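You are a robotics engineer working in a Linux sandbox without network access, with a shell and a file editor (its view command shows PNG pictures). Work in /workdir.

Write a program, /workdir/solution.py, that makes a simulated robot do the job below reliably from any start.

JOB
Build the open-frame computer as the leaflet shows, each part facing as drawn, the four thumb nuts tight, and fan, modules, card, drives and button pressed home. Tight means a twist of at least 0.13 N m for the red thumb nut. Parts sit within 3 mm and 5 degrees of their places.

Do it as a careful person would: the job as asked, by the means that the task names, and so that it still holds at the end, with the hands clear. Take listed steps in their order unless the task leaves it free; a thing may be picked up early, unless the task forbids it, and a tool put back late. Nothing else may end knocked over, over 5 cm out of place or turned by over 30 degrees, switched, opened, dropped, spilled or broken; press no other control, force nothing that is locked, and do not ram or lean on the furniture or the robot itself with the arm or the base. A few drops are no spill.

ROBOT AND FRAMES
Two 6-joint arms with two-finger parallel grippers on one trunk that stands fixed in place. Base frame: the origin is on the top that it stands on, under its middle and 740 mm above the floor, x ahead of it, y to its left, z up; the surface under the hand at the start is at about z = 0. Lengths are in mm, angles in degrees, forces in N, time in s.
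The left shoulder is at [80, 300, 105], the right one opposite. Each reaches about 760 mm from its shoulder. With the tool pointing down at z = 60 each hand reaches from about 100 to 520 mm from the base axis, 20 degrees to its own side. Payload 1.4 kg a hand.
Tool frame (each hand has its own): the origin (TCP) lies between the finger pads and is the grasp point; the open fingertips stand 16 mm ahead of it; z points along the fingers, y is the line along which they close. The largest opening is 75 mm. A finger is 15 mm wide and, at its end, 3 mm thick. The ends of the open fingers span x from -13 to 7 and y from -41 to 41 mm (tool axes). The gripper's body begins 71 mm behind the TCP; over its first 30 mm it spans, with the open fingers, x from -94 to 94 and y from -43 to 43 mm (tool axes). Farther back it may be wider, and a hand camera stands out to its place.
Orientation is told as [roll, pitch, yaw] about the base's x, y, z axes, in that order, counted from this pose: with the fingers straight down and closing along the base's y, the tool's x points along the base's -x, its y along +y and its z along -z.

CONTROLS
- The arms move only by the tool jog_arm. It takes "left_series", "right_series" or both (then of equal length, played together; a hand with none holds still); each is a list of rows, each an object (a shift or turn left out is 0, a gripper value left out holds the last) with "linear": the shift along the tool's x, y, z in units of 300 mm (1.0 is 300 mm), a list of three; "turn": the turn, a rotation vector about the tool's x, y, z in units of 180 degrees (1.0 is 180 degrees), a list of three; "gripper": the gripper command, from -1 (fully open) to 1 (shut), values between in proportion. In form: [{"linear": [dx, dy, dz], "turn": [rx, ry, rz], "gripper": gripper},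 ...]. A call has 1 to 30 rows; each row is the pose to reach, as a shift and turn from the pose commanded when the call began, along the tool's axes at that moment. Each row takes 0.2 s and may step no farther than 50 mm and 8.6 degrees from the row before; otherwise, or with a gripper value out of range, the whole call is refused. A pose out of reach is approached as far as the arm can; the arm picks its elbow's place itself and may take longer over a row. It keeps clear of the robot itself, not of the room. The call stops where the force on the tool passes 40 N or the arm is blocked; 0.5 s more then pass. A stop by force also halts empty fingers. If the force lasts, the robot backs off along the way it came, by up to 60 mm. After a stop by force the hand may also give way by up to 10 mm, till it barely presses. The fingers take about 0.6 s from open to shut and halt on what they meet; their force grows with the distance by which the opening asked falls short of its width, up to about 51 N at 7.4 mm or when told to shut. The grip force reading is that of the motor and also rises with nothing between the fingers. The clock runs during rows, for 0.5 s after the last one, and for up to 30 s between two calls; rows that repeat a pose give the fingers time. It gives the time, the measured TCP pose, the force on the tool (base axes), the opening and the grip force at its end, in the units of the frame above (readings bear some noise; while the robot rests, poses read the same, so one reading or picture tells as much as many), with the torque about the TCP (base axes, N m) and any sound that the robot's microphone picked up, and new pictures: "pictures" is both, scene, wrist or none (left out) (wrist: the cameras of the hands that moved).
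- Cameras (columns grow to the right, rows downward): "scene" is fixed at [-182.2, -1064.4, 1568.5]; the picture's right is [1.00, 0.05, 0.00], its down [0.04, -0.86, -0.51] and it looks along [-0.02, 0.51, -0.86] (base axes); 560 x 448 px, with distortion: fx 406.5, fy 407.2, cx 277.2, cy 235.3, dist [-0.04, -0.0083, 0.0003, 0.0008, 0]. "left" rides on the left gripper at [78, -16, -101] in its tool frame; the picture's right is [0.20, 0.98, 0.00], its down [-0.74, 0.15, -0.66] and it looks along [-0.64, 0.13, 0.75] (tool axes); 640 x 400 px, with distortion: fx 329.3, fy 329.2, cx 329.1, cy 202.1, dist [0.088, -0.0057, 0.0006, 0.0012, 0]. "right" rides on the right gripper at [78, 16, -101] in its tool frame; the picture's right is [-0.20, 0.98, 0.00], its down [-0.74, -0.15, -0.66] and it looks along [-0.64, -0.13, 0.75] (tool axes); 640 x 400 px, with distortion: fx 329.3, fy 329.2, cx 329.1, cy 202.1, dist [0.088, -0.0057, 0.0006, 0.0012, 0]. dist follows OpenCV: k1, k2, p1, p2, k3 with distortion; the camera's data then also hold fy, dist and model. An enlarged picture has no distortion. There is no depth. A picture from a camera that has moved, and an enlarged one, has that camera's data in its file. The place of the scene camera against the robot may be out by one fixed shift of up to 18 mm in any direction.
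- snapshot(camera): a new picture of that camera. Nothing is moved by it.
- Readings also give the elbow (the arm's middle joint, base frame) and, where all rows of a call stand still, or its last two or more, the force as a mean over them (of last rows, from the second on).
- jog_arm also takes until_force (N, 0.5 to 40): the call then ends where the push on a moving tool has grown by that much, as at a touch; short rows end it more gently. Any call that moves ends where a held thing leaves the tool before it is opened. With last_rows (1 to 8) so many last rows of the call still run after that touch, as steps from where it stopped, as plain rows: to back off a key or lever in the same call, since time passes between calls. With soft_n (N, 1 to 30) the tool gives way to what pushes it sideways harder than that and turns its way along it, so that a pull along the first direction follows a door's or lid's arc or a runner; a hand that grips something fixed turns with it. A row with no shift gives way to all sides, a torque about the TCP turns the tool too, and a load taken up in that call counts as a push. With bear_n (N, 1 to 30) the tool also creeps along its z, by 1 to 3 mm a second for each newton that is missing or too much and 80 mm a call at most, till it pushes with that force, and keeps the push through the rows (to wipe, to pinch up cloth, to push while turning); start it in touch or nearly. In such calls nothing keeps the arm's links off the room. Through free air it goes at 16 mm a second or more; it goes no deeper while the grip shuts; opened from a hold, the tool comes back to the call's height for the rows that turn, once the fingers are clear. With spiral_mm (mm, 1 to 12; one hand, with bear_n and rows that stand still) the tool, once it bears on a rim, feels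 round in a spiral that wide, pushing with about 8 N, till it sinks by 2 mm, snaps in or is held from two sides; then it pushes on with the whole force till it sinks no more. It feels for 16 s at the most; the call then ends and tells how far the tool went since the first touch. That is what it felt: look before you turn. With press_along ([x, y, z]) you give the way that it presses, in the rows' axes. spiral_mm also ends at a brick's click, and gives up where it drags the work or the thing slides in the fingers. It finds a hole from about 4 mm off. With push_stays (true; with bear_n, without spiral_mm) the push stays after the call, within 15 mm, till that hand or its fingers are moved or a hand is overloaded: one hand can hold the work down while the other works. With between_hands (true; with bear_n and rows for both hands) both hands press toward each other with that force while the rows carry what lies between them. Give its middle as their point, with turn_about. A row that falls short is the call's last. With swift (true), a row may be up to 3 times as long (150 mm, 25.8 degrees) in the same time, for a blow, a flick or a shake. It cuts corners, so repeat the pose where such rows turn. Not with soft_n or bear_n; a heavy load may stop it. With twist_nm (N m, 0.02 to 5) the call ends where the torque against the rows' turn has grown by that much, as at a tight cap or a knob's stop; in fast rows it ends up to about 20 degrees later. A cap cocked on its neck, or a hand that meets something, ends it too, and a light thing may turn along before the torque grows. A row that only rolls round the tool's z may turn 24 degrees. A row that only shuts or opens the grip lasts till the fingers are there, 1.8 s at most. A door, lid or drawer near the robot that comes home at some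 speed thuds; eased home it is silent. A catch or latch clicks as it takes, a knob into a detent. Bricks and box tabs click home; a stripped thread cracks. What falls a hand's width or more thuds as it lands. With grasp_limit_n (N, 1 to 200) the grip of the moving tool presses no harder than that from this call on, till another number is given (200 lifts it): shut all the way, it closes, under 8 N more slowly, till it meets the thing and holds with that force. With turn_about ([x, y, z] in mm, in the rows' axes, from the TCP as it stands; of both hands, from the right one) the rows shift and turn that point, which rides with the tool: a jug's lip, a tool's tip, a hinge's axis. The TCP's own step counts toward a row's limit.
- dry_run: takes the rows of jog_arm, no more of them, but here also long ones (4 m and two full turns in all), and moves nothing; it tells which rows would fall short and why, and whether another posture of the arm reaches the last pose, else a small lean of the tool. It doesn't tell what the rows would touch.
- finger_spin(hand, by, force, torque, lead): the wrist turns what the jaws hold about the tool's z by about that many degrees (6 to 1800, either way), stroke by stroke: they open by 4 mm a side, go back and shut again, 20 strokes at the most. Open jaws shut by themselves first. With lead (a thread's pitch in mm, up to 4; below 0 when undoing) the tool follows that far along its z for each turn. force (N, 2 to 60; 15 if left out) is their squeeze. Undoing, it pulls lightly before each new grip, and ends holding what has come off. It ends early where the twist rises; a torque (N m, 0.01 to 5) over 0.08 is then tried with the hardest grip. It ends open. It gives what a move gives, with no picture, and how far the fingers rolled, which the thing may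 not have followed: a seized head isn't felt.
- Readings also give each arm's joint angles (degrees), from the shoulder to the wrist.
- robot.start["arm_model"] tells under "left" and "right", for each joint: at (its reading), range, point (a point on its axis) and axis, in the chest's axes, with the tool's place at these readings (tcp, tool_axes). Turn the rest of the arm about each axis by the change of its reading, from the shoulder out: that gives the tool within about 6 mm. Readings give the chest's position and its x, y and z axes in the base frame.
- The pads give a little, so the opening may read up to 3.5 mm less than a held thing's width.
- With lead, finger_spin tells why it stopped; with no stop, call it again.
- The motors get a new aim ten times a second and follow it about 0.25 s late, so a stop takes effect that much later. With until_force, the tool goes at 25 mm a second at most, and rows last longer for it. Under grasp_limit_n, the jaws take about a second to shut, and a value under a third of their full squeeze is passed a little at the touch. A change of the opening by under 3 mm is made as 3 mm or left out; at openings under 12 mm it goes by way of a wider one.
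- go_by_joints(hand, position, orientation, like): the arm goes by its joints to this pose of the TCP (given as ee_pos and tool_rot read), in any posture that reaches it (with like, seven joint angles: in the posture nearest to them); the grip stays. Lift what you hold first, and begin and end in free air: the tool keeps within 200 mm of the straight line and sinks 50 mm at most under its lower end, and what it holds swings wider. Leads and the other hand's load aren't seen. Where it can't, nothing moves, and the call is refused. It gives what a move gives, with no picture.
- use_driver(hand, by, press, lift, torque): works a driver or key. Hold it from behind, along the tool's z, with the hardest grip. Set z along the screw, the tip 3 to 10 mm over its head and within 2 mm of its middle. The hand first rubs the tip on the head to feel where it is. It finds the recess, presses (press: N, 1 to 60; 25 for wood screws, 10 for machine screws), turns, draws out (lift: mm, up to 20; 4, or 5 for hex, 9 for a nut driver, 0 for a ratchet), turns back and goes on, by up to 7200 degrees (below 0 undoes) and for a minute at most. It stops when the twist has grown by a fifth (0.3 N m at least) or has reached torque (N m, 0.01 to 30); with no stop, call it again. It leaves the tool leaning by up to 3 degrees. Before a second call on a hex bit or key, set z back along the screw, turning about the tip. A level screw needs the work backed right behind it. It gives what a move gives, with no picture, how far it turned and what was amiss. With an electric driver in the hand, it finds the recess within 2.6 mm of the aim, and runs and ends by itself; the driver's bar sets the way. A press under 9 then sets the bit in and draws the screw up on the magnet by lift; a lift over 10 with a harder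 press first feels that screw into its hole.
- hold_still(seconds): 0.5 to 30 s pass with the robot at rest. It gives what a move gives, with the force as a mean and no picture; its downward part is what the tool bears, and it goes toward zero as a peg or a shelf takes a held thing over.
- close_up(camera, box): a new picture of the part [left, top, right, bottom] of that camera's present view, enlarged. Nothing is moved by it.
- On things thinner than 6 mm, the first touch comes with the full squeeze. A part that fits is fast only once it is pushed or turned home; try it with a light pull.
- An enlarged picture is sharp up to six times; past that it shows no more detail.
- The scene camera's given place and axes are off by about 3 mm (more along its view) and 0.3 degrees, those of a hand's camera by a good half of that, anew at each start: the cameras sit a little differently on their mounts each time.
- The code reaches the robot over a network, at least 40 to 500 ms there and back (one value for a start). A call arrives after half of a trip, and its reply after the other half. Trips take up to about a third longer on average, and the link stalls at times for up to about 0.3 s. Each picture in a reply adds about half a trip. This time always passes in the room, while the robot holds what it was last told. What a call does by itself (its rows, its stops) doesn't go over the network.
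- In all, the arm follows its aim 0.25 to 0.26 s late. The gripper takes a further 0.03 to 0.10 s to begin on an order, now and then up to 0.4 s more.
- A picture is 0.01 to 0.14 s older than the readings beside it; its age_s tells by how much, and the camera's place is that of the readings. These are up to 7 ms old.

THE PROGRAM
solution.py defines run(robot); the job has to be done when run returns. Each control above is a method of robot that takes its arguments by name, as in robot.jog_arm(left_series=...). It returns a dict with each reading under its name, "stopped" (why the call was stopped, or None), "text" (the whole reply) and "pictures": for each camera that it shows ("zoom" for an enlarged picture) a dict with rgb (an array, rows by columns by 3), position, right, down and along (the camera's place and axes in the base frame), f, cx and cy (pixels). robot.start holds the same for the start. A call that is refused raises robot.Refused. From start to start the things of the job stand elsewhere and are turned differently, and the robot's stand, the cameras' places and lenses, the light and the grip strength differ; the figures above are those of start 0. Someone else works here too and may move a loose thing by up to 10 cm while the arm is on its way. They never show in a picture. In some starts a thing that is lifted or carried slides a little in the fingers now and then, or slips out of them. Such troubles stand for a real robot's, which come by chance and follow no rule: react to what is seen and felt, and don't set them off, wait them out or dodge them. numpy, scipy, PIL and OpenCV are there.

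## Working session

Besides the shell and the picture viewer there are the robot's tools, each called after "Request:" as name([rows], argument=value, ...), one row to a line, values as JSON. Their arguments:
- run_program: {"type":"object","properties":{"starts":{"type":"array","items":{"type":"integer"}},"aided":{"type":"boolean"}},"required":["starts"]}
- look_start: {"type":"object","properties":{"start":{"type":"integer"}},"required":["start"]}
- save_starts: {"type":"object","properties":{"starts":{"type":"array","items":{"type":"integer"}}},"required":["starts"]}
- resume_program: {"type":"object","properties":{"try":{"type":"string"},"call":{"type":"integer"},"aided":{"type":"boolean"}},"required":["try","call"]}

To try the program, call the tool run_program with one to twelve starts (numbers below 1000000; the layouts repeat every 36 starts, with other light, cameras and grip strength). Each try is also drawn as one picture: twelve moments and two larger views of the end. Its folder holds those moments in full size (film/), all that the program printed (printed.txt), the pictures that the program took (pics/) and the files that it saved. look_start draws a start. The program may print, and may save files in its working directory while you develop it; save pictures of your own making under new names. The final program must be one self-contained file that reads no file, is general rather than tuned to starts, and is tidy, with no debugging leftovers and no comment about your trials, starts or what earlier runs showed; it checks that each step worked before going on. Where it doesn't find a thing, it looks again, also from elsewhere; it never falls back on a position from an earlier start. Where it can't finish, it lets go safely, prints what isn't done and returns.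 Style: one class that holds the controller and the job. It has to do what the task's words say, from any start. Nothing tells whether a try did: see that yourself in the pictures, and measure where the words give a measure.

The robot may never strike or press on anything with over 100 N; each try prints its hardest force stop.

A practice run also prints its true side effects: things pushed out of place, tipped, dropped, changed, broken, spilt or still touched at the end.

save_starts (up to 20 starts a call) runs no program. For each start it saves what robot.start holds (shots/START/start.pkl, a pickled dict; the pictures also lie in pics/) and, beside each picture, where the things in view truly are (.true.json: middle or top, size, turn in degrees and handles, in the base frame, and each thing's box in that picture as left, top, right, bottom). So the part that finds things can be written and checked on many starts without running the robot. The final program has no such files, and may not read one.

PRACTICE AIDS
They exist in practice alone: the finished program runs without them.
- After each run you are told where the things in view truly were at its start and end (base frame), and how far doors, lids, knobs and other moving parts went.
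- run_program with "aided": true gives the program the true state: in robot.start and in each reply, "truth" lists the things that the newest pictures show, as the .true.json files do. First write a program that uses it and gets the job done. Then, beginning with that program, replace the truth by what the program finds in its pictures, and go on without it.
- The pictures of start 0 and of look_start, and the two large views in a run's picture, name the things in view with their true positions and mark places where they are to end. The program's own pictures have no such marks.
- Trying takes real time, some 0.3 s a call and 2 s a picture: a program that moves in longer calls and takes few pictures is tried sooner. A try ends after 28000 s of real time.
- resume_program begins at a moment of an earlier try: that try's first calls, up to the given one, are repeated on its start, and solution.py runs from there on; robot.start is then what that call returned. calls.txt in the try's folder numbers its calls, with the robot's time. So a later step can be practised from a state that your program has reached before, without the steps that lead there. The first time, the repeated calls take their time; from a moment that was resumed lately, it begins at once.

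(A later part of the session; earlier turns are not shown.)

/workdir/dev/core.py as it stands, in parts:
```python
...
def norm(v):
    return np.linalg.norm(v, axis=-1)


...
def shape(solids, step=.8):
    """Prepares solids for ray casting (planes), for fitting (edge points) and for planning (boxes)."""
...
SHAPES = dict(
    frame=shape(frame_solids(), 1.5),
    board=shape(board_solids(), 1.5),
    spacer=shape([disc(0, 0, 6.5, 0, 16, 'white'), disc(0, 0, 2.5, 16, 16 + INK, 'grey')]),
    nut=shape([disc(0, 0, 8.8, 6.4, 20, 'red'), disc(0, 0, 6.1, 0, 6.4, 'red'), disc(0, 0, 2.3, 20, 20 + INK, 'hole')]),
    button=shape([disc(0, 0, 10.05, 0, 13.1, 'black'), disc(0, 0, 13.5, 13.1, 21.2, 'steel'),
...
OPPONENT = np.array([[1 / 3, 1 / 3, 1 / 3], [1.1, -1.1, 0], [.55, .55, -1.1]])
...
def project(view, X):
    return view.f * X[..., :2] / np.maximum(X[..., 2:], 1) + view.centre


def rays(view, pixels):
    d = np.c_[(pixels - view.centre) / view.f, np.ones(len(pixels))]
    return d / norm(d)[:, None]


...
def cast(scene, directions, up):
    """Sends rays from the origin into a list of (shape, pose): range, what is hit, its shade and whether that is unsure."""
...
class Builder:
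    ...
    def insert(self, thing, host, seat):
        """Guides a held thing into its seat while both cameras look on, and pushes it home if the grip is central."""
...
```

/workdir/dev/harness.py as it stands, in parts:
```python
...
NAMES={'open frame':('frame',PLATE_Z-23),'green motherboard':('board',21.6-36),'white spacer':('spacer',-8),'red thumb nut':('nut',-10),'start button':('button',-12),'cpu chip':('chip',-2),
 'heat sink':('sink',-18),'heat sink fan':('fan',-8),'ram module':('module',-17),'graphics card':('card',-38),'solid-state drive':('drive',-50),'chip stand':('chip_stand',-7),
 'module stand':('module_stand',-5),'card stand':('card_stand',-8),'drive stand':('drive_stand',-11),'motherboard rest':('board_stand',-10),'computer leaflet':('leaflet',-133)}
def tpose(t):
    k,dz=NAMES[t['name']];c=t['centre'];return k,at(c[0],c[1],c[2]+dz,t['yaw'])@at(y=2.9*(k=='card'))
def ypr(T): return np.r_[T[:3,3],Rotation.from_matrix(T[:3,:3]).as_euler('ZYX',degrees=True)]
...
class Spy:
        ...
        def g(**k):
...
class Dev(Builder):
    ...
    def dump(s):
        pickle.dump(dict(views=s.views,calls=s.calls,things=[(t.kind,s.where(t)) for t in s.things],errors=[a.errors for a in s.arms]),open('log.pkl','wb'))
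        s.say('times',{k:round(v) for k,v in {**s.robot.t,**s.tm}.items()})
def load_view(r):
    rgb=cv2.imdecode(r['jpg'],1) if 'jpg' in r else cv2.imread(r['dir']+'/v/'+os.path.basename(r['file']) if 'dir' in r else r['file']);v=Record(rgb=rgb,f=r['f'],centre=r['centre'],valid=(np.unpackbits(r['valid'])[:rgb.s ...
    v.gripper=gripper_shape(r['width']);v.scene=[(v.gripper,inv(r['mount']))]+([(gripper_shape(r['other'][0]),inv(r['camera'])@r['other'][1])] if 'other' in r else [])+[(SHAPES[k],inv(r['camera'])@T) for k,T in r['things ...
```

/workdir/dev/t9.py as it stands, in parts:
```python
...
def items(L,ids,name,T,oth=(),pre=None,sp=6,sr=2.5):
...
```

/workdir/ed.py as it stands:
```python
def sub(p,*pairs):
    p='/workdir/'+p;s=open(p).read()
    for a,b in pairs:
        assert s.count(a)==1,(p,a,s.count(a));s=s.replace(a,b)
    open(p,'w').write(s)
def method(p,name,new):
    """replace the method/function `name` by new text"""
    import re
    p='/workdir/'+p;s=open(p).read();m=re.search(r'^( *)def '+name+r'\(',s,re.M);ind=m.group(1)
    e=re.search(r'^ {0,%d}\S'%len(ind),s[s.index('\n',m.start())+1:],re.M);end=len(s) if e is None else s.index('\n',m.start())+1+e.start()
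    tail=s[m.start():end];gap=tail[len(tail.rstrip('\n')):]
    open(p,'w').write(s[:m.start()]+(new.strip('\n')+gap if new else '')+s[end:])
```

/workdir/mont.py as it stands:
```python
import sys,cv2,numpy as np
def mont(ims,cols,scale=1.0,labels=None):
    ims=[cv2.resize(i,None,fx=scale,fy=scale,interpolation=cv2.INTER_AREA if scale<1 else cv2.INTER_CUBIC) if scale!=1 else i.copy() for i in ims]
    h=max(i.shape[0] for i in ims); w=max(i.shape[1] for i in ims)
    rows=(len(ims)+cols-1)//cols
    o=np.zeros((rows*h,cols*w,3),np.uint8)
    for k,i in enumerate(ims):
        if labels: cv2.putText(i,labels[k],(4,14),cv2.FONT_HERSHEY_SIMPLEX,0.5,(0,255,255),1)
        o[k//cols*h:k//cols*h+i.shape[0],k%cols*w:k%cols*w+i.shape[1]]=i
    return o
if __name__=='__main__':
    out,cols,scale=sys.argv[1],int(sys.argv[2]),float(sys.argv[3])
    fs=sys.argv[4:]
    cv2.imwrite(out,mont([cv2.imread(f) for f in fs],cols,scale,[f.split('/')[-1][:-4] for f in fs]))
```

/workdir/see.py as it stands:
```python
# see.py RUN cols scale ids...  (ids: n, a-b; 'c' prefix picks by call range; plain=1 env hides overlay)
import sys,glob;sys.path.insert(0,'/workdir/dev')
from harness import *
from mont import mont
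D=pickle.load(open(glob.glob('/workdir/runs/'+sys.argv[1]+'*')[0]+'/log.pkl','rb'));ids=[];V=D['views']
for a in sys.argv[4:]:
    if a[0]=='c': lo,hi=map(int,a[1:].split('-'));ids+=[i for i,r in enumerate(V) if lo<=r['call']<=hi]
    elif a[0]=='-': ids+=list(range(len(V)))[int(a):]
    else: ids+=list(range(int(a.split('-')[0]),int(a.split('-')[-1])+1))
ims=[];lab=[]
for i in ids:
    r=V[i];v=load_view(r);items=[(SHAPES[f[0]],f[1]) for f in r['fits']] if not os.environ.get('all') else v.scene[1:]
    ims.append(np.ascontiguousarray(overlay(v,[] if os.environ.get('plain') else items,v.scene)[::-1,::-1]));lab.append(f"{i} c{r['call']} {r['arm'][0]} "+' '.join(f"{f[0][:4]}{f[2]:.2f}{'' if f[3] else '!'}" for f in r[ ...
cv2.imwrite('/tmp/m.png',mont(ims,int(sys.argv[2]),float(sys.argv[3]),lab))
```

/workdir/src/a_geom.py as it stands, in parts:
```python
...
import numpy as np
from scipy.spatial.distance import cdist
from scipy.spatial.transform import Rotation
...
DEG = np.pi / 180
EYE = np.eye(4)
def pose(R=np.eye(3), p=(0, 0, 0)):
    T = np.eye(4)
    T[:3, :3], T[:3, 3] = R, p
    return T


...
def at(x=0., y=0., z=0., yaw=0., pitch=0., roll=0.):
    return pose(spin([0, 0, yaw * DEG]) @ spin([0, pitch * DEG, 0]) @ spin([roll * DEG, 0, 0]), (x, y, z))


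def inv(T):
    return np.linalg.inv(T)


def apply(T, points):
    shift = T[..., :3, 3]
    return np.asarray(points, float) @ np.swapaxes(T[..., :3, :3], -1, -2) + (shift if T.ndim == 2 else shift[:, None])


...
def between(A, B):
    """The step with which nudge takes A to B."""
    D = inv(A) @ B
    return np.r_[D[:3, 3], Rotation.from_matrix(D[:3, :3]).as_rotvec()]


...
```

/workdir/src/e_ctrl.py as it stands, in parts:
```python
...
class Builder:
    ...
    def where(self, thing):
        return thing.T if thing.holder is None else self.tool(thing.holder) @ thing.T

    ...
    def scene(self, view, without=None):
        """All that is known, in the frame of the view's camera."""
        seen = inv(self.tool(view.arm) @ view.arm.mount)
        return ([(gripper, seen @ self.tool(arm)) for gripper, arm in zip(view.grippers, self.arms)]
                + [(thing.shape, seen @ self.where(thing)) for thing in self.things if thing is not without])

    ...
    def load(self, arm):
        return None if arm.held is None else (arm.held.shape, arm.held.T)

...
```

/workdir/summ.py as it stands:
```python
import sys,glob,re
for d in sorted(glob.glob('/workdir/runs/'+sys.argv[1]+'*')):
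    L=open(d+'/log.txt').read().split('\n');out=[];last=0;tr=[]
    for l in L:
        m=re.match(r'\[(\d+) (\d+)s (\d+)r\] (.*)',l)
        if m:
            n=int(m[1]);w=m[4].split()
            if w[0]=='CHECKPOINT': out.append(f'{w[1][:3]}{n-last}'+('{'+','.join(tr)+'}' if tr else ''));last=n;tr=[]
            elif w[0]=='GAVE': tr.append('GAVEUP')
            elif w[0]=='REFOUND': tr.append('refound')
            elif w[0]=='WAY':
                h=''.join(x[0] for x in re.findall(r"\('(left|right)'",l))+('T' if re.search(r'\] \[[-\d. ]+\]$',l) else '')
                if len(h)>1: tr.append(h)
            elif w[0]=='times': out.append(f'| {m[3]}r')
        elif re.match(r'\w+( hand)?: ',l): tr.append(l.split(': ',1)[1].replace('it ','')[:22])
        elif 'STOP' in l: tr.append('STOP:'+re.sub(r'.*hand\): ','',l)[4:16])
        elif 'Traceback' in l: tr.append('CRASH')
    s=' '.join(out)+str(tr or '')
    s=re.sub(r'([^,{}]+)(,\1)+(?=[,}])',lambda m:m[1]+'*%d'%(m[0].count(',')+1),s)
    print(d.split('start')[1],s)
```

```bash
cd /workdir && for s in 37 43 45; do grep -A12 "WAY chip" runs/036_start$s/log.txt | head -11 | cut -c1-150; done; echo; grep -A14 "WAY chip" runs/036_start42/log.txt | head -9 | cut -c1-150; echo; grep -m1 -A22 "WAY spacer" runs/036_start36/log.txt | cut -c1-150
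```

```text
[723 1152s 874r] WAY chip [338. -43. -87.] 2.3 [('left', 4, [0, 0, 6, 0, -10, 0])] 
[759 1201s 902r]   settled chip [ 0.81  1.97  9.82  0.39 -0.32 -0.9 ] F [1.3, 1.0, 0.1] w 36.4 v206
[762 1205s 906r]   dipped chip [ 0.43  0.32  2.44 -1.34  0.42 -1.03] F [-3.7, 1.8, 5.9] w 36.4 v208
[764 1210s 910r]   pressed chip [-0.12 -0.12  2.69  0.49 -0.36  0.09] F [1.4, -0.2, 5.4] w 36.4 v208
[767 1211s 914r]   down chip [ 0.12  0.15  2.68  0.59 -0.24  0.13] F [-0.1, -0.8, 4.4] w 36.4 v210
[784 1229s 927r]   settled chip [ 0.45  1.29  8.19  0.7  -0.27  1.01] F [0.6, 0.2, 0.8] w 36.4 v218
[787 1231s 930r]   dipped chip [-0.67  0.57  2.1  -0.64  0.41  1.06] F [-3.0, 0.7, 6.5] w 36.4 v220
[789 1235s 935r]   pressed chip [ 0.8  -0.51  2.34  0.67 -0.33 -0.08] F [3.2, 0.7, 5.8] w 36.4 v220
[792 1237s 939r]   down chip [ 0.02  0.4   2.62  0.78 -0.16 -0.16] F [1.7, -0.7, 4.4] w 36.4 v222
[807 1251s 951r]   settled chip [ 0.54  1.72  7.52  0.42 -0.1  -0.29] F [0.3, -0.8, -0.9] w 36.4 v230
[810 1254s 955r]   dipped chip [ 0.18  0.38  2.24 -0.83  0.4  -0.35] F [-2.9, 1.0, 6.9] w 36.4 v232
[701 1079s 835r] WAY chip [ 267. -151. -109.] 2.6 [('right', 28, [0, 0, 7, 180, -20, 0])] 
[736 1133s 864r]   settled chip [-0.5   0.56  6.4   0.14 -0.08 -0.66] F [1.1, 1.0, -0.1] w 36.2 v209
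[739 1136s 868r]   dipped chip [-0.29  0.12  2.68 -0.14 -0.5  -0.59] F [-2.7, -5.0, 1.9] w 36.2 v211
[741 1141s 872r]   pressed chip [ 0.52  1.15  3.36  0.49  0.71 -0.06] F [1.0, 0.5, 0.1] w 36.2 v211
[744 1142s 877r]   down chip [-0.35  0.29  3.03  0.52  0.51  0.  ] F [0.6, 1.8, -0.7] w 36.2 v213
[747 1145s 880r]   settled chip [-0.41  0.22  8.34  0.2  -0.01  0.08] F [-1.2, -2.2, -1.8] w 36.2 v215
[750 1149s 885r]   dipped chip [ 0.18 -0.26  2.73 -0.2  -0.69  0.05] F [-2.2, -4.4, 3.7] w 36.2 v217
[752 1154s 889r]   pressed chip [ 1.3   1.42  3.13  0.44  0.57 -0.21] F [1.0, 2.3, 0.6] w 36.2 v217
[755 1155s 893r]   down chip [ 0.38 -0.12  3.07  0.37  0.45 -0.06] F [-0.5, 0.3, -2.3] w 36.2 v219
[761 1161s 898r]   settled chip [-0.64  0.23  8.62  0.16 -0.02  0.41] F [-0.5, -0.8, -1.9] w 36.2 v223
[764 1164s 903r]   dipped chip [-0.05 -0.1   2.64 -0.27 -0.66  0.41] F [-3.4, -4.4, 2.2] w 36.2 v225
[825 1280s 971r] WAY chip [ 335. -284.  -91.] 2.0 [('right', 18, [0, 0, 6, 90, -5, 0])] 
[853 1323s 1010r]   settled chip [-0.8   0.9   9.66 -0.02  0.09 -0.94] F [0.8, 0.3, -0.5] w 36.1 v262
[856 1327s 1017r]   dipped chip [-0.2  -0.27  2.65 -0.8  -0.74 -0.83] F [-2.6, -3.1, 3.7] w 36.1 v264
[858 1331s 1022r]   pressed chip [ 0.3  -0.41  2.52  0.3   0.38 -0.28] F [3.3, 2.4, 4.2] w 36.1 v264
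[861 1332s 1027r]   down chip [ 0.17 -0.21  2.67  0.27  0.51 -0.09] F [2.7, 2.9, 3.5] w 36.1 v266
[871 1342s 1039r]   settled chip [-0.81  0.99  8.65  0.4   0.51  0.54] F [-0.1, 0.1, 0.4] w 36.1 v272
[874 1345s 1043r]   dipped chip [-0.2   0.37  2.59 -0.31 -0.18  0.63] F [-2.4, -3.0, 4.9] w 36.1 v274
[876 1350s 1048r]   pressed chip [ 0.02 -0.15  2.4   0.52  0.31 -0.24] F [2.0, 1.3, 4.2] w 36.1 v274
[879 1351s 1054r]   down chip [-0.04  0.57  2.76  0.51  0.39 -0.36] F [2.8, 1.6, 1.4] w 36.1 v276
[885 1357s 1062r]   settled chip [-0.61  0.58  8.25  0.02  0.19 -0.2 ] F [0.2, -1.0, -0.4] w 36.1 v280
[888 1360s 1067r]   dipped chip [-0.22 -0.28  2.71 -0.61 -0.45 -0.13] F [-2.2, -2.9, 3.0] w 36.1 v282

[680 1239s 924r] WAY chip [ 347. -258. -112.] 2.3 [('right', 31, [0, 0, 6, 180, -5, 0])] 
[715 1302s 953r]   settled chip [-0.56 -0.93  8.77 -0.2   0.41 -0.12] F [0.4, 0.2, 0.6] w 36.2 v201
[718 1306s 958r]   dipped chip [ 0.41 -0.08  1.07  0.89 -0.34 -0.12] F [-2.3, -2.2, 2.7] w 36.2 v203
[720 1312s 963r]   pressed chip [-0.32  0.23  0.46 -0.24  0.26  0.13] F [2.8, 4.1, 4.4] w 36.2 v203
[723 1313s 968r]   down chip [ 0.16 -0.08  0.74 -0.3   0.26  0.12] F [3.1, 3.4, 2.5] w 36.2 v205
[727 1319s 975r]   released chip [ 0.23 -0.11  0.01 -0.08 -0.02  0.06] F [-0.7, -1.2, -1.0] w 45.2 v207
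[727 1319s 975r] DONE chip est [ 0.23 -0.11  0.01 -0.08 -0.02  0.06] true [array([ 0.39,  0.05, -0.14,  0.51])] False
[727 1319s 975r] CHECKPOINT chip
[727 1319s 975r] WAY sink [ 161. -400.  -77.] 1.5 [('right', 5, [0, 0, 22, 0, -10, 0])] 

[117 210s 168r] WAY spacer [ 194. -619. -143.] 1.1 [('right', 305, [0, 0, 11, -15, 0, 0])] 
[155 273s 225r]   settled spacer [ 1.08 -1.29 34.62 -0.67 -1.31  0.1 ] F [0.8, -0.3, -0.4] w 11.2 v50
[158 276s 229r]   dipped spacer [ 1.36 -0.25 33.93 -0.2  -0.66  0.18] F [-1.8, -2.2, 10.5] w 11.2 v52
[159 278s 231r]   pressed spacer [ 0.35 -1.44 34.22  0.01 -0.47  0.12] F [-1.7, 1.4, 12.1] w 11.2 v52
[162 279s 235r]   felt spacer [ 1.28 -0.23 33.86 -0.02 -0.34  0.29] F [-1.6, -0.8, 8.9] w 11.2 v54
[163 282s 237r]   pressed spacer [ 0.21 -1.68 34.4   0.14 -0.13  0.25] F [-3.0, 1.2, 12.9] w 11.2 v54
[166 283s 240r]   felt spacer [ 0.73 -0.39 33.82  0.07 -0.02  0.32] F [-1.2, -0.4, 8.7] w 11.2 v56
[191 310s 267r]   settled spacer [ 1.3  -1.02 36.23  0.6  -1.02  3.19] F [-0.3, 0.7, -0.5] w 11.1 v64
[194 312s 270r]   dipped spacer [ 1.67  0.49 33.96  1.49 -0.09  3.25] F [-1.8, -1.5, 9.6] w 11.1 v66
[195 315s 272r]   pressed spacer [ 1.35 -0.47 34.46  1.76  0.21  3.32] F [-2.7, 0.9, 12.2] w 11.1 v66
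[198 316s 276r]   felt spacer [ 1.17  0.32 33.96  1.74  0.22  3.25] F [-1.4, -0.4, 8.4] w 11.1 v68
[199 319s 278r]   pressed spacer [ 1.21 -0.39 34.48  1.85  0.3   3.33] F [-2.0, 1.0, 12.3] w 11.1 v68
[202 320s 282r]   felt spacer [ 1.33  0.43 34.    1.76  0.38  3.36] F [-1.6, -0.9, 8.9] w 11.1 v70
[208 325s 290r]   settled spacer [ 0.9  -0.83 35.62 -0.06 -0.11  1.77] F [1.0, -0.2, -0.3] w 11.1 v74
[211 328s 294r]   dipped spacer [-1.02  1.13 23.23  2.28  1.61  1.83] F [-0.1, -0.8, 1.3] w 11.1 v76
[216 336s 299r]   pressed spacer [-0.5  -0.23  3.95 -0.39  0.1  -0.08] F [0.0, 0.8, 13.5] w 11.1 v76
[219 337s 302r]   down spacer [ 0.2   0.5   5.15 -0.37  0.3  -0.22] F [-1.0, 0.2, 9.7] w 11.1 v78
[238 356s 323r]   settled spacer [ 0.21 -0.59 33.55 -0.17 -0.34  4.54] F [0.9, 0.0, -0.4] w 11.1 v86
[241 358s 326r]   dipped spacer [-1.07  1.01 23.18  1.77  1.03  4.54] F [-0.9, -0.7, 1.2] w 11.1 v88
[246 366s 331r]   pressed spacer [-1.86 -0.36  4.7  -0.4   0.33 -0.14] F [1.0, 1.9, 14.4] w 11.1 v88
[249 368s 334r]   down spacer [ 0.05  0.52  5.18 -0.5   0.17  0.14] F [-0.4, -0.1, 9.7] w 11.1 v90
[266 384s 352r]   settled spacer [ 0.53 -1.47 36.38 -0.65 -0.6   2.61] F [-0.1, 0.0, 1.3] w 11.1 v98
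[269 387s 356r]   dipped spacer [-1.03  0.89 23.42  1.49  1.18  2.6 ] F [0.2, -0.7, 1.0] w 11.1 v100
```

```bash
cd /workdir && python see.py 036_start45 2 1 265 266 275 276 && python - <<'E'
import pickle,sys,glob
sys.path.insert(0,'dev')
from harness import *
for d in sorted(glob.glob('runs/036*')):
    D=pickle.load(open(d+'/log.pkl','rb'));print(d[-2:],[ypr(T)[2:] for k,T in D['things'] if k=='frame'],[round(ypr(T)[2],1) for k,T in D['things'] if k=='board'])
E
```

```text
36 [array([ 15.37, -88.38,  -0.12,   0.03])] [np.float64(22.2)]
37 [array([ 15.72, -90.15,   0.02,  -0.01])] [np.float64(34.1)]
38 [array([ 15.38, -89.43,  -0.1 ,  -0.  ])] [np.float64(22.2)]
39 [array([ 15.71, -96.29,   0.02,   0.03])] [np.float64(34.1)]
40 [array([ 15.76, -94.52,   0.01,   0.01])] [np.float64(34.1)]
41 [array([  15.63, -100.95,    0.08,    0.06])] [np.float64(34.4)]
42 [array([  15.71, -179.2 ,   -0.07,    0.  ])] [np.float64(34.2)]
43 [array([ 15.79, -89.95,  -0.02,   0.05])] [np.float64(34.2)]
44 [array([ 16.03, -90.13,  -0.01,  -0.02])] [np.float64(34.3)]
45 [array([ 15.8 , -91.8 ,  -0.11,   0.12])] [np.float64(34.1)]
46 [array([ 15.67, -90.  ,   0.01,   0.08])] [np.float64(34.1)]
47 [array([15.84, -2.88,  0.01,  0.06])] [np.float64(34.2)]
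```

View /tmp/m.png

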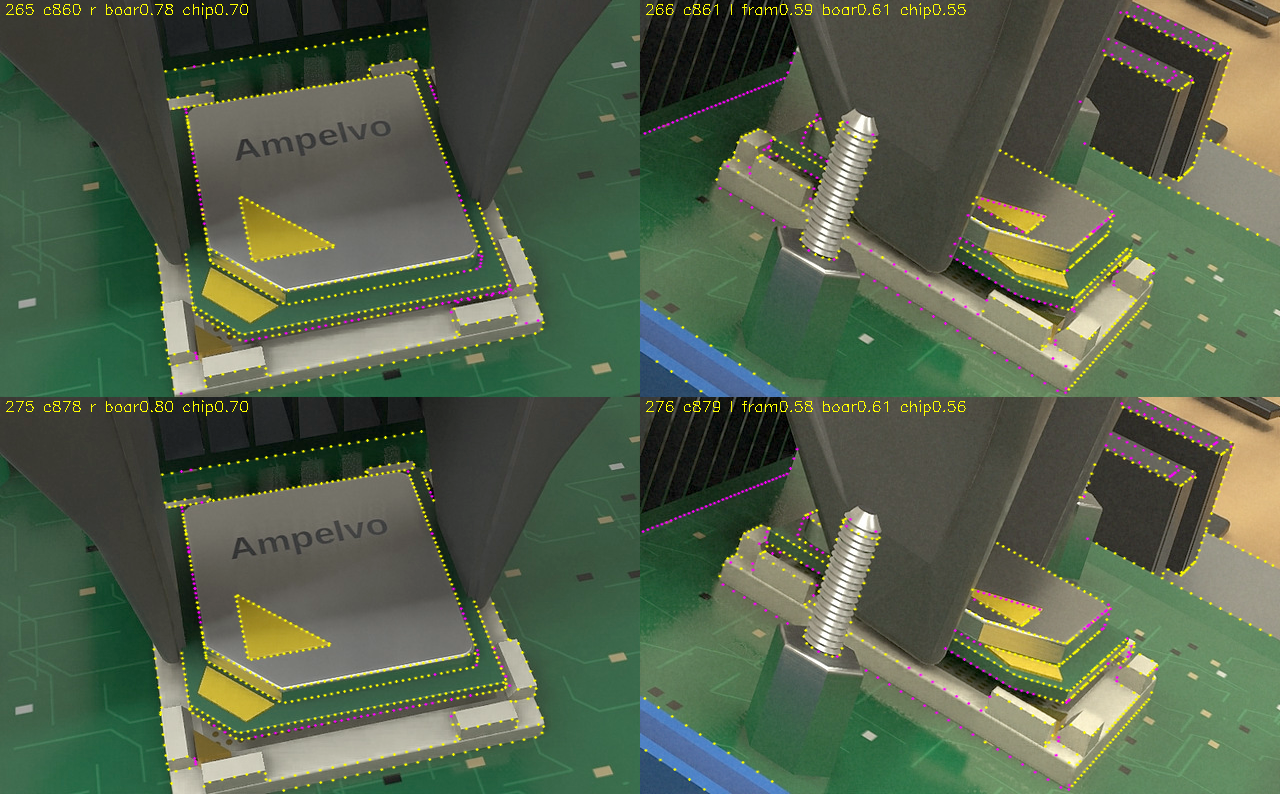

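```bash
cd /workdir && python see.py 036_start36 3 0.65 49 50 52 77 78 90 && cp /tmp/m.png /tmp/m1.png; head -12 runs/036_start38/log.txt | cut -c1-250; python see.py 036_start38 4 0.45 c110-128; python - <<'E'
import cv2,numpy as np
a=cv2.imread('/tmp/m1.png');b=cv2.imread('/tmp/m.png');w=max(a.shape[1],b.shape[1]);f=lambda x:np.pad(x,((0,0),(0,w-x.shape[1]),(0,0)));cv2.imwrite('/tmp/m.png',np.r_[f(a),f(b)])
E
```

```text
[116 216s 152r] CHECKPOINT survey
[116 216s 180r] WAY spacer [154. -80.  95.] 1.1 [('left', 253, [0, 0, 11, -75, 0, 0])] 
spacer: it is not where it was seen
[128 247s 199r] REFOUND {'name': 'white spacer', 'centre': [154.0, -80.0, 8.0], 'size': [13.0, 13.0, 16.0], 'yaw': 95.0, 'tilt': 0, 'foot_top_z': [0.0, 16.0]} last [153.74 -79.58  -0.28  95.     0.01   0.02]
[128 247s 223r] WAY spacer [154. -80.  95.] 1.1 [('left', 174, [0, 0, 11, -165, -10, 0])] 
spacer: it is not where it was seen
[139 275s 236r] REFOUND {'name': 'white spacer', 'centre': [154.0, -80.0, 8.0], 'size': [13.0, 13.0, 16.0], 'yaw': 95.0, 'tilt': 0, 'foot_top_z': [0.0, 16.0]} last [154. -80.   0.  95.   0.   0.]
[139 275s 254r] WAY spacer [154. -80.  95.] 1.1 [('left', 174, [0, 0, 11, -165, -10, 0])] 
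spacer: it is not where it was seen
[150 303s 267r] REFOUND {'name': 'white spacer', 'centre': [154.0, -80.0, 8.0], 'size': [13.0, 13.0, 16.0], 'yaw': 95.0, 'tilt': 0, 'foot_top_z': [0.0, 16.0]} last [154. -80.   0.  95.   0.   0.]
[150 303s 284r] WAY spacer [154. -80.  95.] 1.1 [('left', 174, [0, 0, 11, -165, -10, 0])] 
spacer: it is not where it was seen
```

View /tmp/m.png

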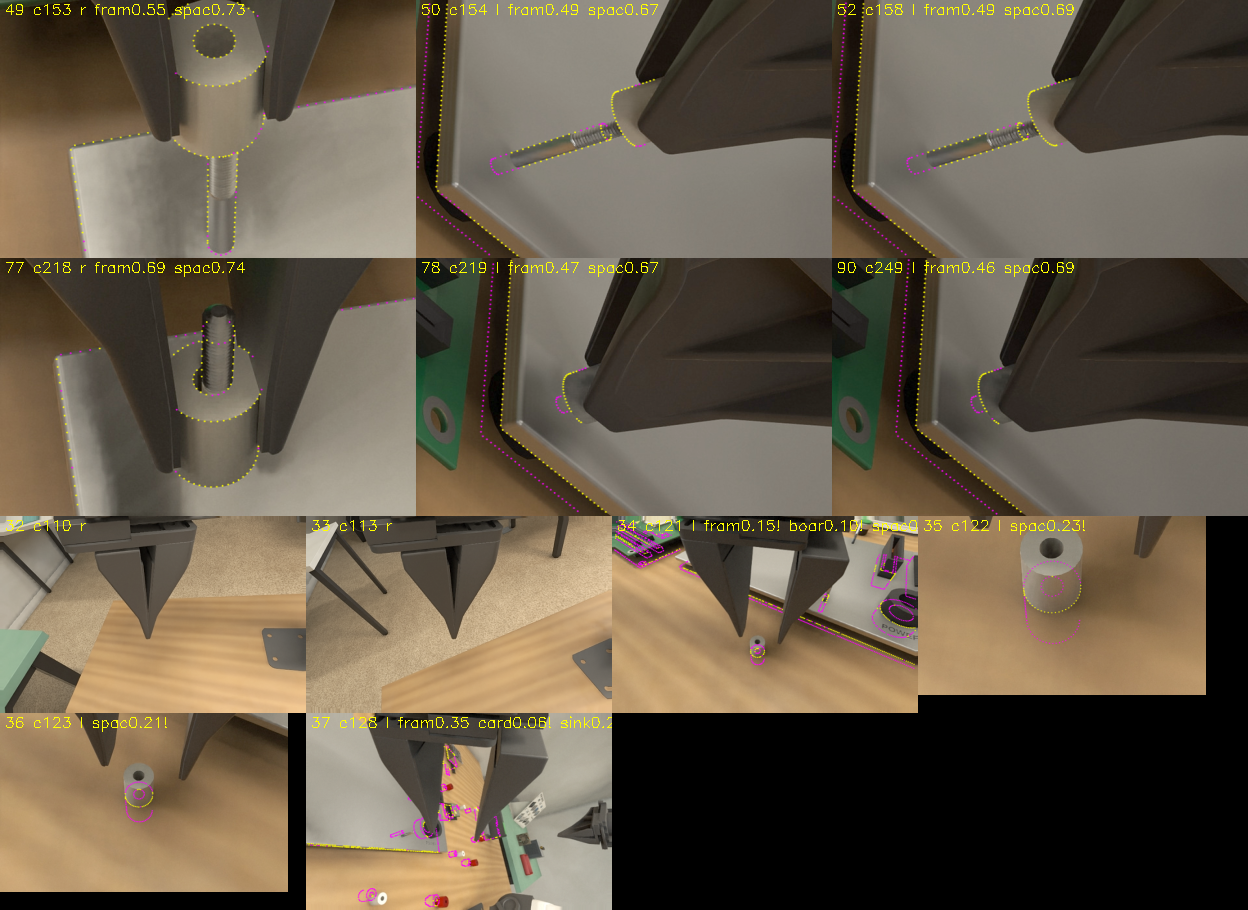

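```bash
cd /workdir
cat > colours.py <<'E'
import sys,glob;sys.path.insert(0,'/workdir/dev')
from harness import *
from collections import defaultdict
S=defaultdict(list);W=[]
for d in sorted(glob.glob('runs/036*')):
    D=pickle.load(open(d+'/log.pkl','rb'));ws=[]
    for r in [r for r in D['views'] if r['f']<400][:60]:
        v=load_view(r);h,w=v.valid.shape;g=np.mgrid[0:h:3,0:w:3];px=np.c_[g[1].ravel(),g[0].ravel()];dr=rays(v,px.astype(float));C=r['camera']
        good={f[0] for f in r['fits'] if f[2]>.5};scene=v.scene[:2]+[(SHAPES[f[0]],f[1]) for f in r['fits'] if f[2]>.5];n=len(scene)
        scene+=[(m,M) for m,M in v.scene[2:] if not any(m is m2 and norm(M[:3,3]-M2[:3,3])<15 for m2,M2 in scene[:n])]
        ra,hit,_,_=cast(scene,dr,v.up);wd=dr@C[:3,:3].T;X=C[:3,3]-wd*(C[2,3]/np.minimum(wd[:,2:],-1e-3))
        table=(hit<0)&(X[:,0]>130)&(X[:,0]<600)&(np.abs(X[:,1])<700)&v.valid[::3,::3].ravel()
        L=np.log(cv2.GaussianBlur(v.rgb,(0,0),.8)[::3,::3].reshape(-1,3)+10.)@OPPONENT.T
        wood=table&(L[:,1]>.12)&(L[:,2]>.2)
        if wood.sum()<1500: continue
        ref=np.median(L[wood],0);ws.append(ref);H=hit.reshape(g[0].shape).astype(np.float32);inner=(cv2.erode(H,np.ones((2,2)))==cv2.dilate(H,np.ones((2,2)))).ravel()&v.valid[::3,::3].ravel()
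        S['table','wood'].append((L[table]-ref)[::50])
        for k in np.unique(hit[inner]):
            if 2000<=k<n*1000:
                m=scene[k//1000][0];kind=[a for a in SHAPES if SHAPES[a] is m][0];x=L[inner&(hit==k)]-ref;S[kind,m.names[k%1000]].append(x[np.random.permutation(len(x))[:60]])
    print(d[-2:],np.mean(ws,0),np.std(ws,0))
for k in sorted(S,key=lambda k:k[::-1]):
    x=np.concatenate(S[k]);q=np.percentile(x,[10,50,90],axis=0);print(f'{k[1]:7}{k[0]:13}{len(x):6}',q[1],(q[2]-q[0])/2.56)
pickle.dump(S,open('/tmp/colours.pkl','wb'))
E
python colours.py
```

```text
36 [4.77 0.3  0.62] [0.09 0.04 0.09]
37 [4.62 0.3  0.62] [0.07 0.03 0.05]
38 [4.95 0.29 0.63] [0.11 0.02 0.04]
39 [4.64 0.25 0.49] [0.11 0.01 0.03]
40 [4.72 0.27 0.55] [0.09 0.02 0.05]
41 [4.77 0.25 0.53] [0.09 0.05 0.09]
42 [4.74 0.3  0.57] [0.1  0.01 0.03]
43 [4.91 0.28 0.6 ] [0.1  0.02 0.05]
44 [4.98 0.27 0.49] [0.12 0.02 0.04]
45 [4.84 0.26 0.59] [0.08 0.02 0.07]
46 [4.76 0.29 0.56] [0.11 0.02 0.04]
47 [4.7  0.26 0.49] [0.09 0.03 0.05]
black  board         33814 [-1.47 -0.39 -0.5 ] [0.58 0.16 0.07]
black  button         1036 [-1.35 -0.02 -0.1 ] [0.24 0.06 0.14]
black  card           8233 [-0.89 -0.21 -0.46] [0.23 0.05 0.09]
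black  chip_stand     5947 [-1.08 -0.26 -0.51] [0.32 0.05 0.08]
black  drive             7 [-0.08 -0.22 -0.38] [0.1  0.05 0.09]
black  fan            2755 [-0.9  -0.15 -0.35] [0.39 0.1  0.18]
black  frame         27356 [-1.1  -0.25 -0.52] [0.36 0.03 0.06]
black  sink           1428 [-0.8  -0.27 -0.56] [0.22 0.05 0.08]
blue   board          8914 [-0.75 -0.77 -1.32] [0.54 0.22 0.21]
blue   drive          6836 [-0.86 -0.78 -1.26] [0.35 0.25 0.29]
cream  board         21383 [ 0.4  -0.22 -0.36] [0.16 0.03 0.06]
green  button         2060 [-0.27 -1.   -0.25] [0.13 0.15 0.04]
green  card           2285 [-0.19 -1.   -0.2 ] [0.13 0.1  0.04]
grey   card_stand     6931 [-0.28 -0.27 -0.54] [0.21 0.03 0.05]
grey   drive_stand    5372 [-0.35 -0.23 -0.48] [0.29 0.05 0.08]
grey   module_stand   7738 [-0.12 -0.26 -0.51] [0.26 0.04 0.06]
grey   spacer          438 [-0.6  -0.23 -0.41] [0.42 0.03 0.05]
hole   board         15166 [-1.28 -0.26 -0.51] [0.35 0.04 0.04]
hole   fan              27 [-1.8  -0.23 -0.47] [0.37 0.04 0.06]
hole   frame         15593 [-1.38 -0.25 -0.51] [0.51 0.1  0.11]
hole   nut             128 [-1.76  1.26  0.3 ] [0.32 0.26 0.23]
orange drive          1017 [-0.09  0.37  0.68] [0.32 0.1  0.25]
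pcb    board         16063 [-0.47 -0.82 -0.46] [0.28 0.25 0.06]
pcb    chip            973 [-0.56 -0.6  -0.38] [0.33 0.27 0.4 ]
plate  frame         20882 [ 0.25 -0.26 -0.5 ] [0.26 0.02 0.04]
purple module         4451 [-0.2   0.12 -0.99] [0.26 0.08 0.1 ]
red    nut           15938 [-0.96  1.31  0.58] [0.35 0.31 0.27]
steel  board         45622 [-0.3  -0.26 -0.48] [0.54 0.21 0.07]
steel  button         2259 [-0.06 -0.17 -0.34] [0.25 0.12 0.19]
steel  card            990 [-0.32 -0.01 -0.  ] [0.31 0.1  0.2 ]
steel  chip           4190 [ 0.15 -0.24 -0.44] [0.18 0.02 0.05]
steel  frame          2831 [-0.05 -0.25 -0.48] [0.32 0.04 0.08]
steel  sink           2014 [-0.23 -0.23 -0.45] [0.33 0.09 0.15]
teal   fan            2605 [-0.89 -0.45 -0.63] [0.35 0.22 0.15]
white  board          2993 [ 0.2  -0.26 -0.51] [0.47 0.02 0.04]
white  drive          5920 [-0.13 -0.22 -0.43] [0.28 0.04 0.07]
white  fan             701 [ 0.52 -0.25 -0.48] [0.12 0.02 0.04]
white  module        12577 [ 0.13 -0.24 -0.47] [0.29 0.03 0.05]
white  spacer        13185 [ 0.17 -0.22 -0.41] [0.35 0.05 0.08]
wood   table        109179 [ 0. -0. -0.] [0.15 0.04 0.08]
yellow board          1495 [ 0.2  -0.13  0.62] [0.15 0.05 0.29]
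yellow card             12 [-0.26 -0.29 -0.58] [0.04 0.01 0.01]
yellow chip            165 [ 0.2  -0.11  0.68] [0.1  0.02 0.29]
yellow module           21 [-0.47 -0.24 -0.46] [0.1  0.02 0.03]
```

```bash
cd /workdir && cat > src/c_wspot.py <<'E'
# ---------------------------------------------------------------- spotting parts by their colours

TONES = dict(wood=(-.1, 0, 0, .3, .06, .11), black=(-1.15, -.23, -.46, .33, .09, .13), hole=(-1.3, -.24, -.48, .4, .09, .13),
             grey=(-.35, -.25, -.48, .33, .05, .08), steel=(-.1, -.23, -.44, .42, .08, .11),
             plate=(.25, -.26, -.5, .3, .05, .07), white=(.3, -.23, -.44, .33, .05, .09), cream=(.4, -.22, -.36, .25, .05, .08),
             pcb=(-.47, -.85, -.46, .33, .22, .1), green=(-.22, -.97, -.24, .25, .2, .09), blue=(-.8, -.78, -1.28, .45, .24, .27),
             purple=(-.2, .1, -.97, .33, .11, .16), red=(-.96, 1.25, .55, .42, .33, .3), orange=(-.09, .37, .66, .33, .11, .25),
             yellow=(.2, -.12, .6, .25, .08, .2), teal=(-.9, -.38, -.58, .36, .18, .15))
KEY_COLOURS = dict(frame='plate', leaflet='white', board='pcb', card='green', drive='blue', module='purple', sink='black',
                   fan='white', chip='steel', button='green', nut='red', spacer='white')
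OUTLOOKS = np.array([(np.sqrt(1 - z * z) * np.cos(2.4 * k), np.sqrt(1 - z * z) * np.sin(2.4 * k), z)
                     for k, z in enumerate(np.linspace(-.99, .99, 100))])
SAMPLES = 120


@functools.cache
def portraits(kind):
    """For each outlook on a thing: points on and round it, the colours that show there and their weights."""
    model, rng, grid = SHAPES[kind], np.random.default_rng(0), np.linspace(-1.15, 1.15, 64)
    names, distance, result = list(TONES), 250 + model.radius, []
    aims = np.array([(x * model.radius, y * model.radius, distance) for y in grid for x in grid])
    for outlook in OUTLOOKS:
        camera = pose(Rotation.align_vectors([-outlook], [[0, 0, 1]])[0].as_matrix(), model.middle + distance * outlook)
        ranges, hit, _, _ = cast([(model, inv(camera))], aims / norm(aims)[:, None], camera[2, :3])
        colours = np.where(hit < 0, 0, np.array([names.index(name) for name in model.names])[hit])
        away, (row, column) = distance_transform_edt(hit.reshape(64, 64) < 0, return_indices=True)
        points = apply(camera, aims * (ranges.reshape(64, 64)[row, column].ravel() / norm(aims))[:, None])
        useful = ((away == 0) | (away > 1.5) & (away < 6)).ravel()
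        counts = np.bincount(colours[useful])[colours]
        chance = useful * np.maximum(counts, 25) ** -.6
        k = rng.choice(len(aims), SAMPLES, p=chance / chance.sum())
        result.append(np.c_[points[k], colours[k]])
    return np.array(result)


def colour_maps(tones):
    """For each colour and pixel, how well the two agree, from 0 to 1."""
    table = np.array(list(TONES.values()), np.float32)
    return np.array([1 / (1 + ((((tones - row[:3]) / row[3:]) ** 2).sum(-1) / 6) ** 2) for row in table])


def likeness(view, kind, M):
    """For poses in the camera frame: the share of a thing that lies in view, and how well its colours agree there."""
    eyes = -np.einsum('nij,ni->nj', M[:, :3, :3], M[:, :3, 3]) - SHAPES[kind].middle
    rows = portraits(kind)[(eyes @ OUTLOOKS.T).argmax(1)]
    X, colours = apply(M, rows[..., :3]), rows[..., 3].astype(int)
    u, v = np.clip(np.rint(project(view, X)), 0, np.array(view.open.shape[::-1]) - 1).astype(int).transpose(2, 0, 1)
    shown, agree = view.open[v, u] & (X[..., 2] > 20), view.maps[colours, v, u]
    inside, outside = shown & (colours > 0), shown & (colours == 0)
    agree = np.where(colours == 0, np.maximum(agree, .3), agree)
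    within, beside = ((agree * mask).sum(1) / (mask.sum(1) + 2) for mask in (inside, outside))
    return inside.sum(1) / (colours > 0).sum(1).clip(1), within * (.4 + .6 * beside)


def spot(view, camera, kind, rest, rng):
    """Poses in the room, best first, at which a thing that rests like this would give the colours of the view."""
    key, radius, back = list(TONES).index(KEY_COLOURS[kind]), SHAPES[kind].radius, inv(camera)
    marks = portraits(kind)[(OUTLOOKS @ rest[2, :3]) > .3].reshape(-1, 4)
    marks = apply(rest, marks[marks[:, 3] == key, :3])
    _, blobs, stats, _ = cv2.connectedComponentsWithStats((view.unexplained & (view.maps[key] > .5)).astype(np.uint8))
    v, u = np.nonzero((blobs > 0) & (stats[blobs, 4] > 3))
    if not len(u) or not len(marks):
        return []
    chance = stats[blobs[v, u], 4] ** (-.2 if radius > 100 else -.8)
    k = rng.choice(len(u), 6000 if radius > 25 else 1500, p=chance / chance.sum())
    sight, marks = rays(view, np.c_[u[k], v[k]]) @ camera[:3, :3].T, marks[rng.integers(len(marks), size=len(k))]
    yaws, hits = rng.uniform(0, 2 * np.pi, len(k)), camera[:3, 3] + sight * (marks[:, 2:] - camera[2, 3]) / sight[:, 2:]
    centres = hits[:, :2] @ [1, 1j] - marks[:, :2] @ [1, 1j] * np.exp(1j * yaws)

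    def poses(guesses):
        T = np.tile(EYE, (len(guesses), 1, 1))
        T[:, :3, :3], T[:, :2, 3] = Rotation.from_rotvec(guesses[:, 2:] * [0, 0, 1]).as_matrix(), guesses[:, :2]
        return T @ rest

    def merit(guesses):
        share, agreement = likeness(view, kind, back @ poses(guesses))
        return agreement * np.minimum(share / (.45 if radius > 100 else .75), 1) * on_table(guesses[:, :2])

    guesses, best = np.c_[centres.real, centres.imag, yaws], []
    merits = merit(guesses)
    while len(best) < 16 and merits.max() > .15:
        best.append(guesses[merits.argmax()])
        merits[(norm(guesses[:, :2] - best[-1][:2]) < .5 * radius + 3) & ((radius < 25) | (np.cos(guesses[:, 2] - best[-1][2]) > .8))] = 0
    best = np.reshape(best, (-1, 3))
    for scale in np.geomspace(.14, .02, 7):
        trials = best[:, None] + rng.normal(0, scale, (len(best), 30, 3)) * (np.arange(30) > 0)[:, None] * [radius, radius, 1.3]
        merits = merit(trials.reshape(-1, 3)).reshape(-1, 30)
        best = trials[np.arange(len(best)), merits.argmax(1)]
    return sorted(zip(merits.max(1), poses(best)), key=lambda entry: -entry[0])


def on_table(points):
    return (points[..., 0] > 20) & (points[..., 0] < 700) & (np.abs(points[..., 1]) < 860)


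E
python - <<'E'
from ed import *
sub('src/a_geom.py',("from scipy.spatial.distance","from scipy.ndimage import distance_transform_edt\nfrom scipy.spatial.distance"))
sub('src/c_wspot.py',("        result.append(np.c_[points[k], colours[k]])","        result.append(np.c_[points[k], colours[k]])"),("points on and round it, the colours that show there and their weights.","points on and round it, and the colours that show there."))
E
cat mk.sh; ./mk.sh
cat > det0.py <<'E'
import sys,glob;sys.path.insert(0,'/workdir/dev')
from harness import *
from collections import defaultdict
REST=dict(frame=at(z=16),leaflet=EYE,board=at(z=21.6),card=at(z=4),drive=at(z=4),module=at(z=4),sink=EYE,fan=EYE,chip=at(z=14),button=EYE,nut=EYE,spacer=EYE)
R=defaultdict(list);rng=np.random.default_rng(0);t0=time.time();nv=0
for d in [f'runs/036_start{n}' for n in sys.argv[1:]]:
    D=pickle.load(open(d+'/log.pkl','rb'));V=[(i,r) for i,r in enumerate(D['views']) if r['f']<400 and r['call']<=116];truth=[]
    for i,r in V:
        for t in r['truth'] or []:
            if t['name'] in NAMES and not any(k==tpose(t)[0] and norm(T[:3,3]-tpose(t)[1][:3,3])<5 for k,T in truth): truth.append(tpose(t))
    for i,r in V[::2]:
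        v=load_view(r);h,w=v.valid.shape;g=np.mgrid[0:h,0:w];dr=rays(v,np.c_[g[1].ravel(),g[0].ravel()].astype(float));C=r['camera'];nv+=1
        hit=cast(v.scene[:2],dr,v.up)[1].reshape(h,w);wd=dr@C[:3,:3].T;X=(C[:3,3]-wd*(C[2,3]/np.minimum(wd[:,2:],-1e-3))).reshape(h,w,3)
        v.open=v.valid&(cv2.dilate((hit>=0).astype(np.uint8),np.ones((7,7)))==0);v.unexplained=v.open&on_table(X)
        L=np.log(cv2.GaussianBlur(v.rgb.astype(np.float32),(0,0),.6)+10)@OPPONENT.T.astype(np.float32);wood=v.unexplained&(L[...,1]>.12)&(L[...,2]>.2)
        if wood.sum()<3000: continue
        v.maps=colour_maps(L-np.median(L[wood],0))
        for kind in REST:
            S=spot(v,C,kind,REST[kind],rng);kept=[];rad=SHAPES[kind].radius
            for m,T in S:
                if any(norm(T[:2,3]-K[:2,3])<(25 if kind in('module','drive') else rad*1.5) for K in kept): continue
                kept.append(T);c=[(norm(T[:2,3]-G[:2,3]),abs(between(T,G)[5])/DEG) for k,G in truth if k==kind];e,a=min(c or [(999,0)])
                sym=dict(sink=180,fan=90).get(kind,1 if rad<25 and kind!='chip' else 360);a=abs((a+sym/2)%sym-sym/2)
                R[kind].append((m,e<10+.12*rad and a<20,e,a,d[-2:],i))
print((time.time()-t0)/nv,'s/view')
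for k,x in R.items():
    tp=np.array(sorted(r[0] for r in x if r[1]));fp=sorted([r for r in x if not r[1]],reverse=True)
    print(k,len(tp),'TP',np.percentile(tp,[10,30,50,90]) if len(tp) else '','err',np.median([r[2:4] for r in x if r[1]],0),'FP',[f'{r[0]:.2f}:{r[2]:.0f}/{r[3]:.0f}@{r[4]}.{r[5]}' for r in fp[:6]])
E
python det0.py 37 39 40 42 43 44
```

```text
#!/bin/bash
cd /workdir/src; cat [a-z]_*.py > /workdir/dev/core.py
2.2656157463788986 s/view
frame 23 TP [0.67 0.76 0.78 0.87] err [7.67 2.16] FP ['0.87:74/2@39.6', '0.85:95/93@39.10', '0.83:92/1@44.6', '0.81:81/92@37.10', '0.81:83/90@44.10', '0.78:61/51@43.10']
leaflet 4 TP [0.72 0.72 0.75 0.77] err [26.64  5.03] FP ['0.89:456/173@40.4', '0.87:999/0@37.4', '0.86:751/59@42.4', '0.84:822/108@43.14', '0.83:55/25@42.6', '0.81:547/144@43.4']
board 33 TP [0.49 0.55 0.62 0.67] err [2.78 1.52] FP ['0.63:226/160@43.24', '0.58:247/59@40.4', '0.54:834/47@40.28', '0.53:273/160@43.26', '0.53:803/133@44.26', '0.50:229/94@42.12']
card 13 TP [0.55 0.57 0.59 0.66] err [7.19 6.07] FP ['0.63:28/14@44.26', '0.60:21/19@40.10', '0.59:99/161@43.10', '0.58:26/39@40.28', '0.57:62/75@39.10', '0.54:29/158@39.20']
drive 11 TP [0.36 0.43 0.5  0.59] err [2.54 3.46] FP ['0.54:47/40@37.4', '0.50:31/42@37.4', '0.49:32/81@42.26', '0.47:439/8@42.28', '0.46:706/67@40.12', '0.45:22/63@42.26']
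sink 12 TP [0.67 0.69 0.7  0.79] err [5.97 3.04] FP ['0.78:609/82@43.26', '0.76:580/0@44.4', '0.76:756/40@39.4', '0.73:132/34@43.10', '0.73:456/17@39.32', '0.72:621/2@37.26']
fan 15 TP [0.51 0.64 0.69 0.74] err [1.74 1.63] FP ['0.66:1090/17@40.32', '0.65:2/21@42.26', '0.65:385/23@37.16', '0.64:482/20@42.10', '0.63:1077/20@39.28', '0.63:1039/6@37.28']
chip 13 TP [0.48 0.53 0.55 0.63] err [1.24 2.38] FP ['0.62:276/161@37.4', '0.59:236/138@42.28', '0.58:509/174@40.16', '0.58:530/91@39.16', '0.58:417/114@43.10', '0.58:275/111@37.10']
button 13 TP [0.41 0.45 0.61 0.65] err [1.25 0.32] FP ['0.64:799/0@44.10', '0.63:465/0@37.28', '0.63:470/0@39.28', '0.62:643/0@40.28', '0.60:749/0@44.28', '0.59:324/0@43.10']
spacer 75 TP [0.64 0.71 0.75 0.83] err [1.08 0.27] FP ['0.76:440/0@37.4', '0.73:466/0@37.4', '0.73:282/0@43.14', '0.73:369/0@44.4', '0.72:584/0@39.4', '0.72:345/0@44.4']
nut 103 TP [0.46 0.59 0.63 0.68] err [1.04 0.25] FP ['0.40:22/0@42.10', '0.37:28/0@37.10', '0.33:24/0@44.8', '0.30:25/0@40.4', '0.28:21/0@40.6', '0.23:22/0@40.26']
module 15 TP [0.35 0.43 0.5  0.59] err [7.2  8.49] FP ['0.55:22/47@42.6', '0.52:26/11@42.4', '0.51:30/52@40.26', '0.51:3/22@37.14', '0.50:14/55@37.26', '0.50:93/176@39.14']
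```

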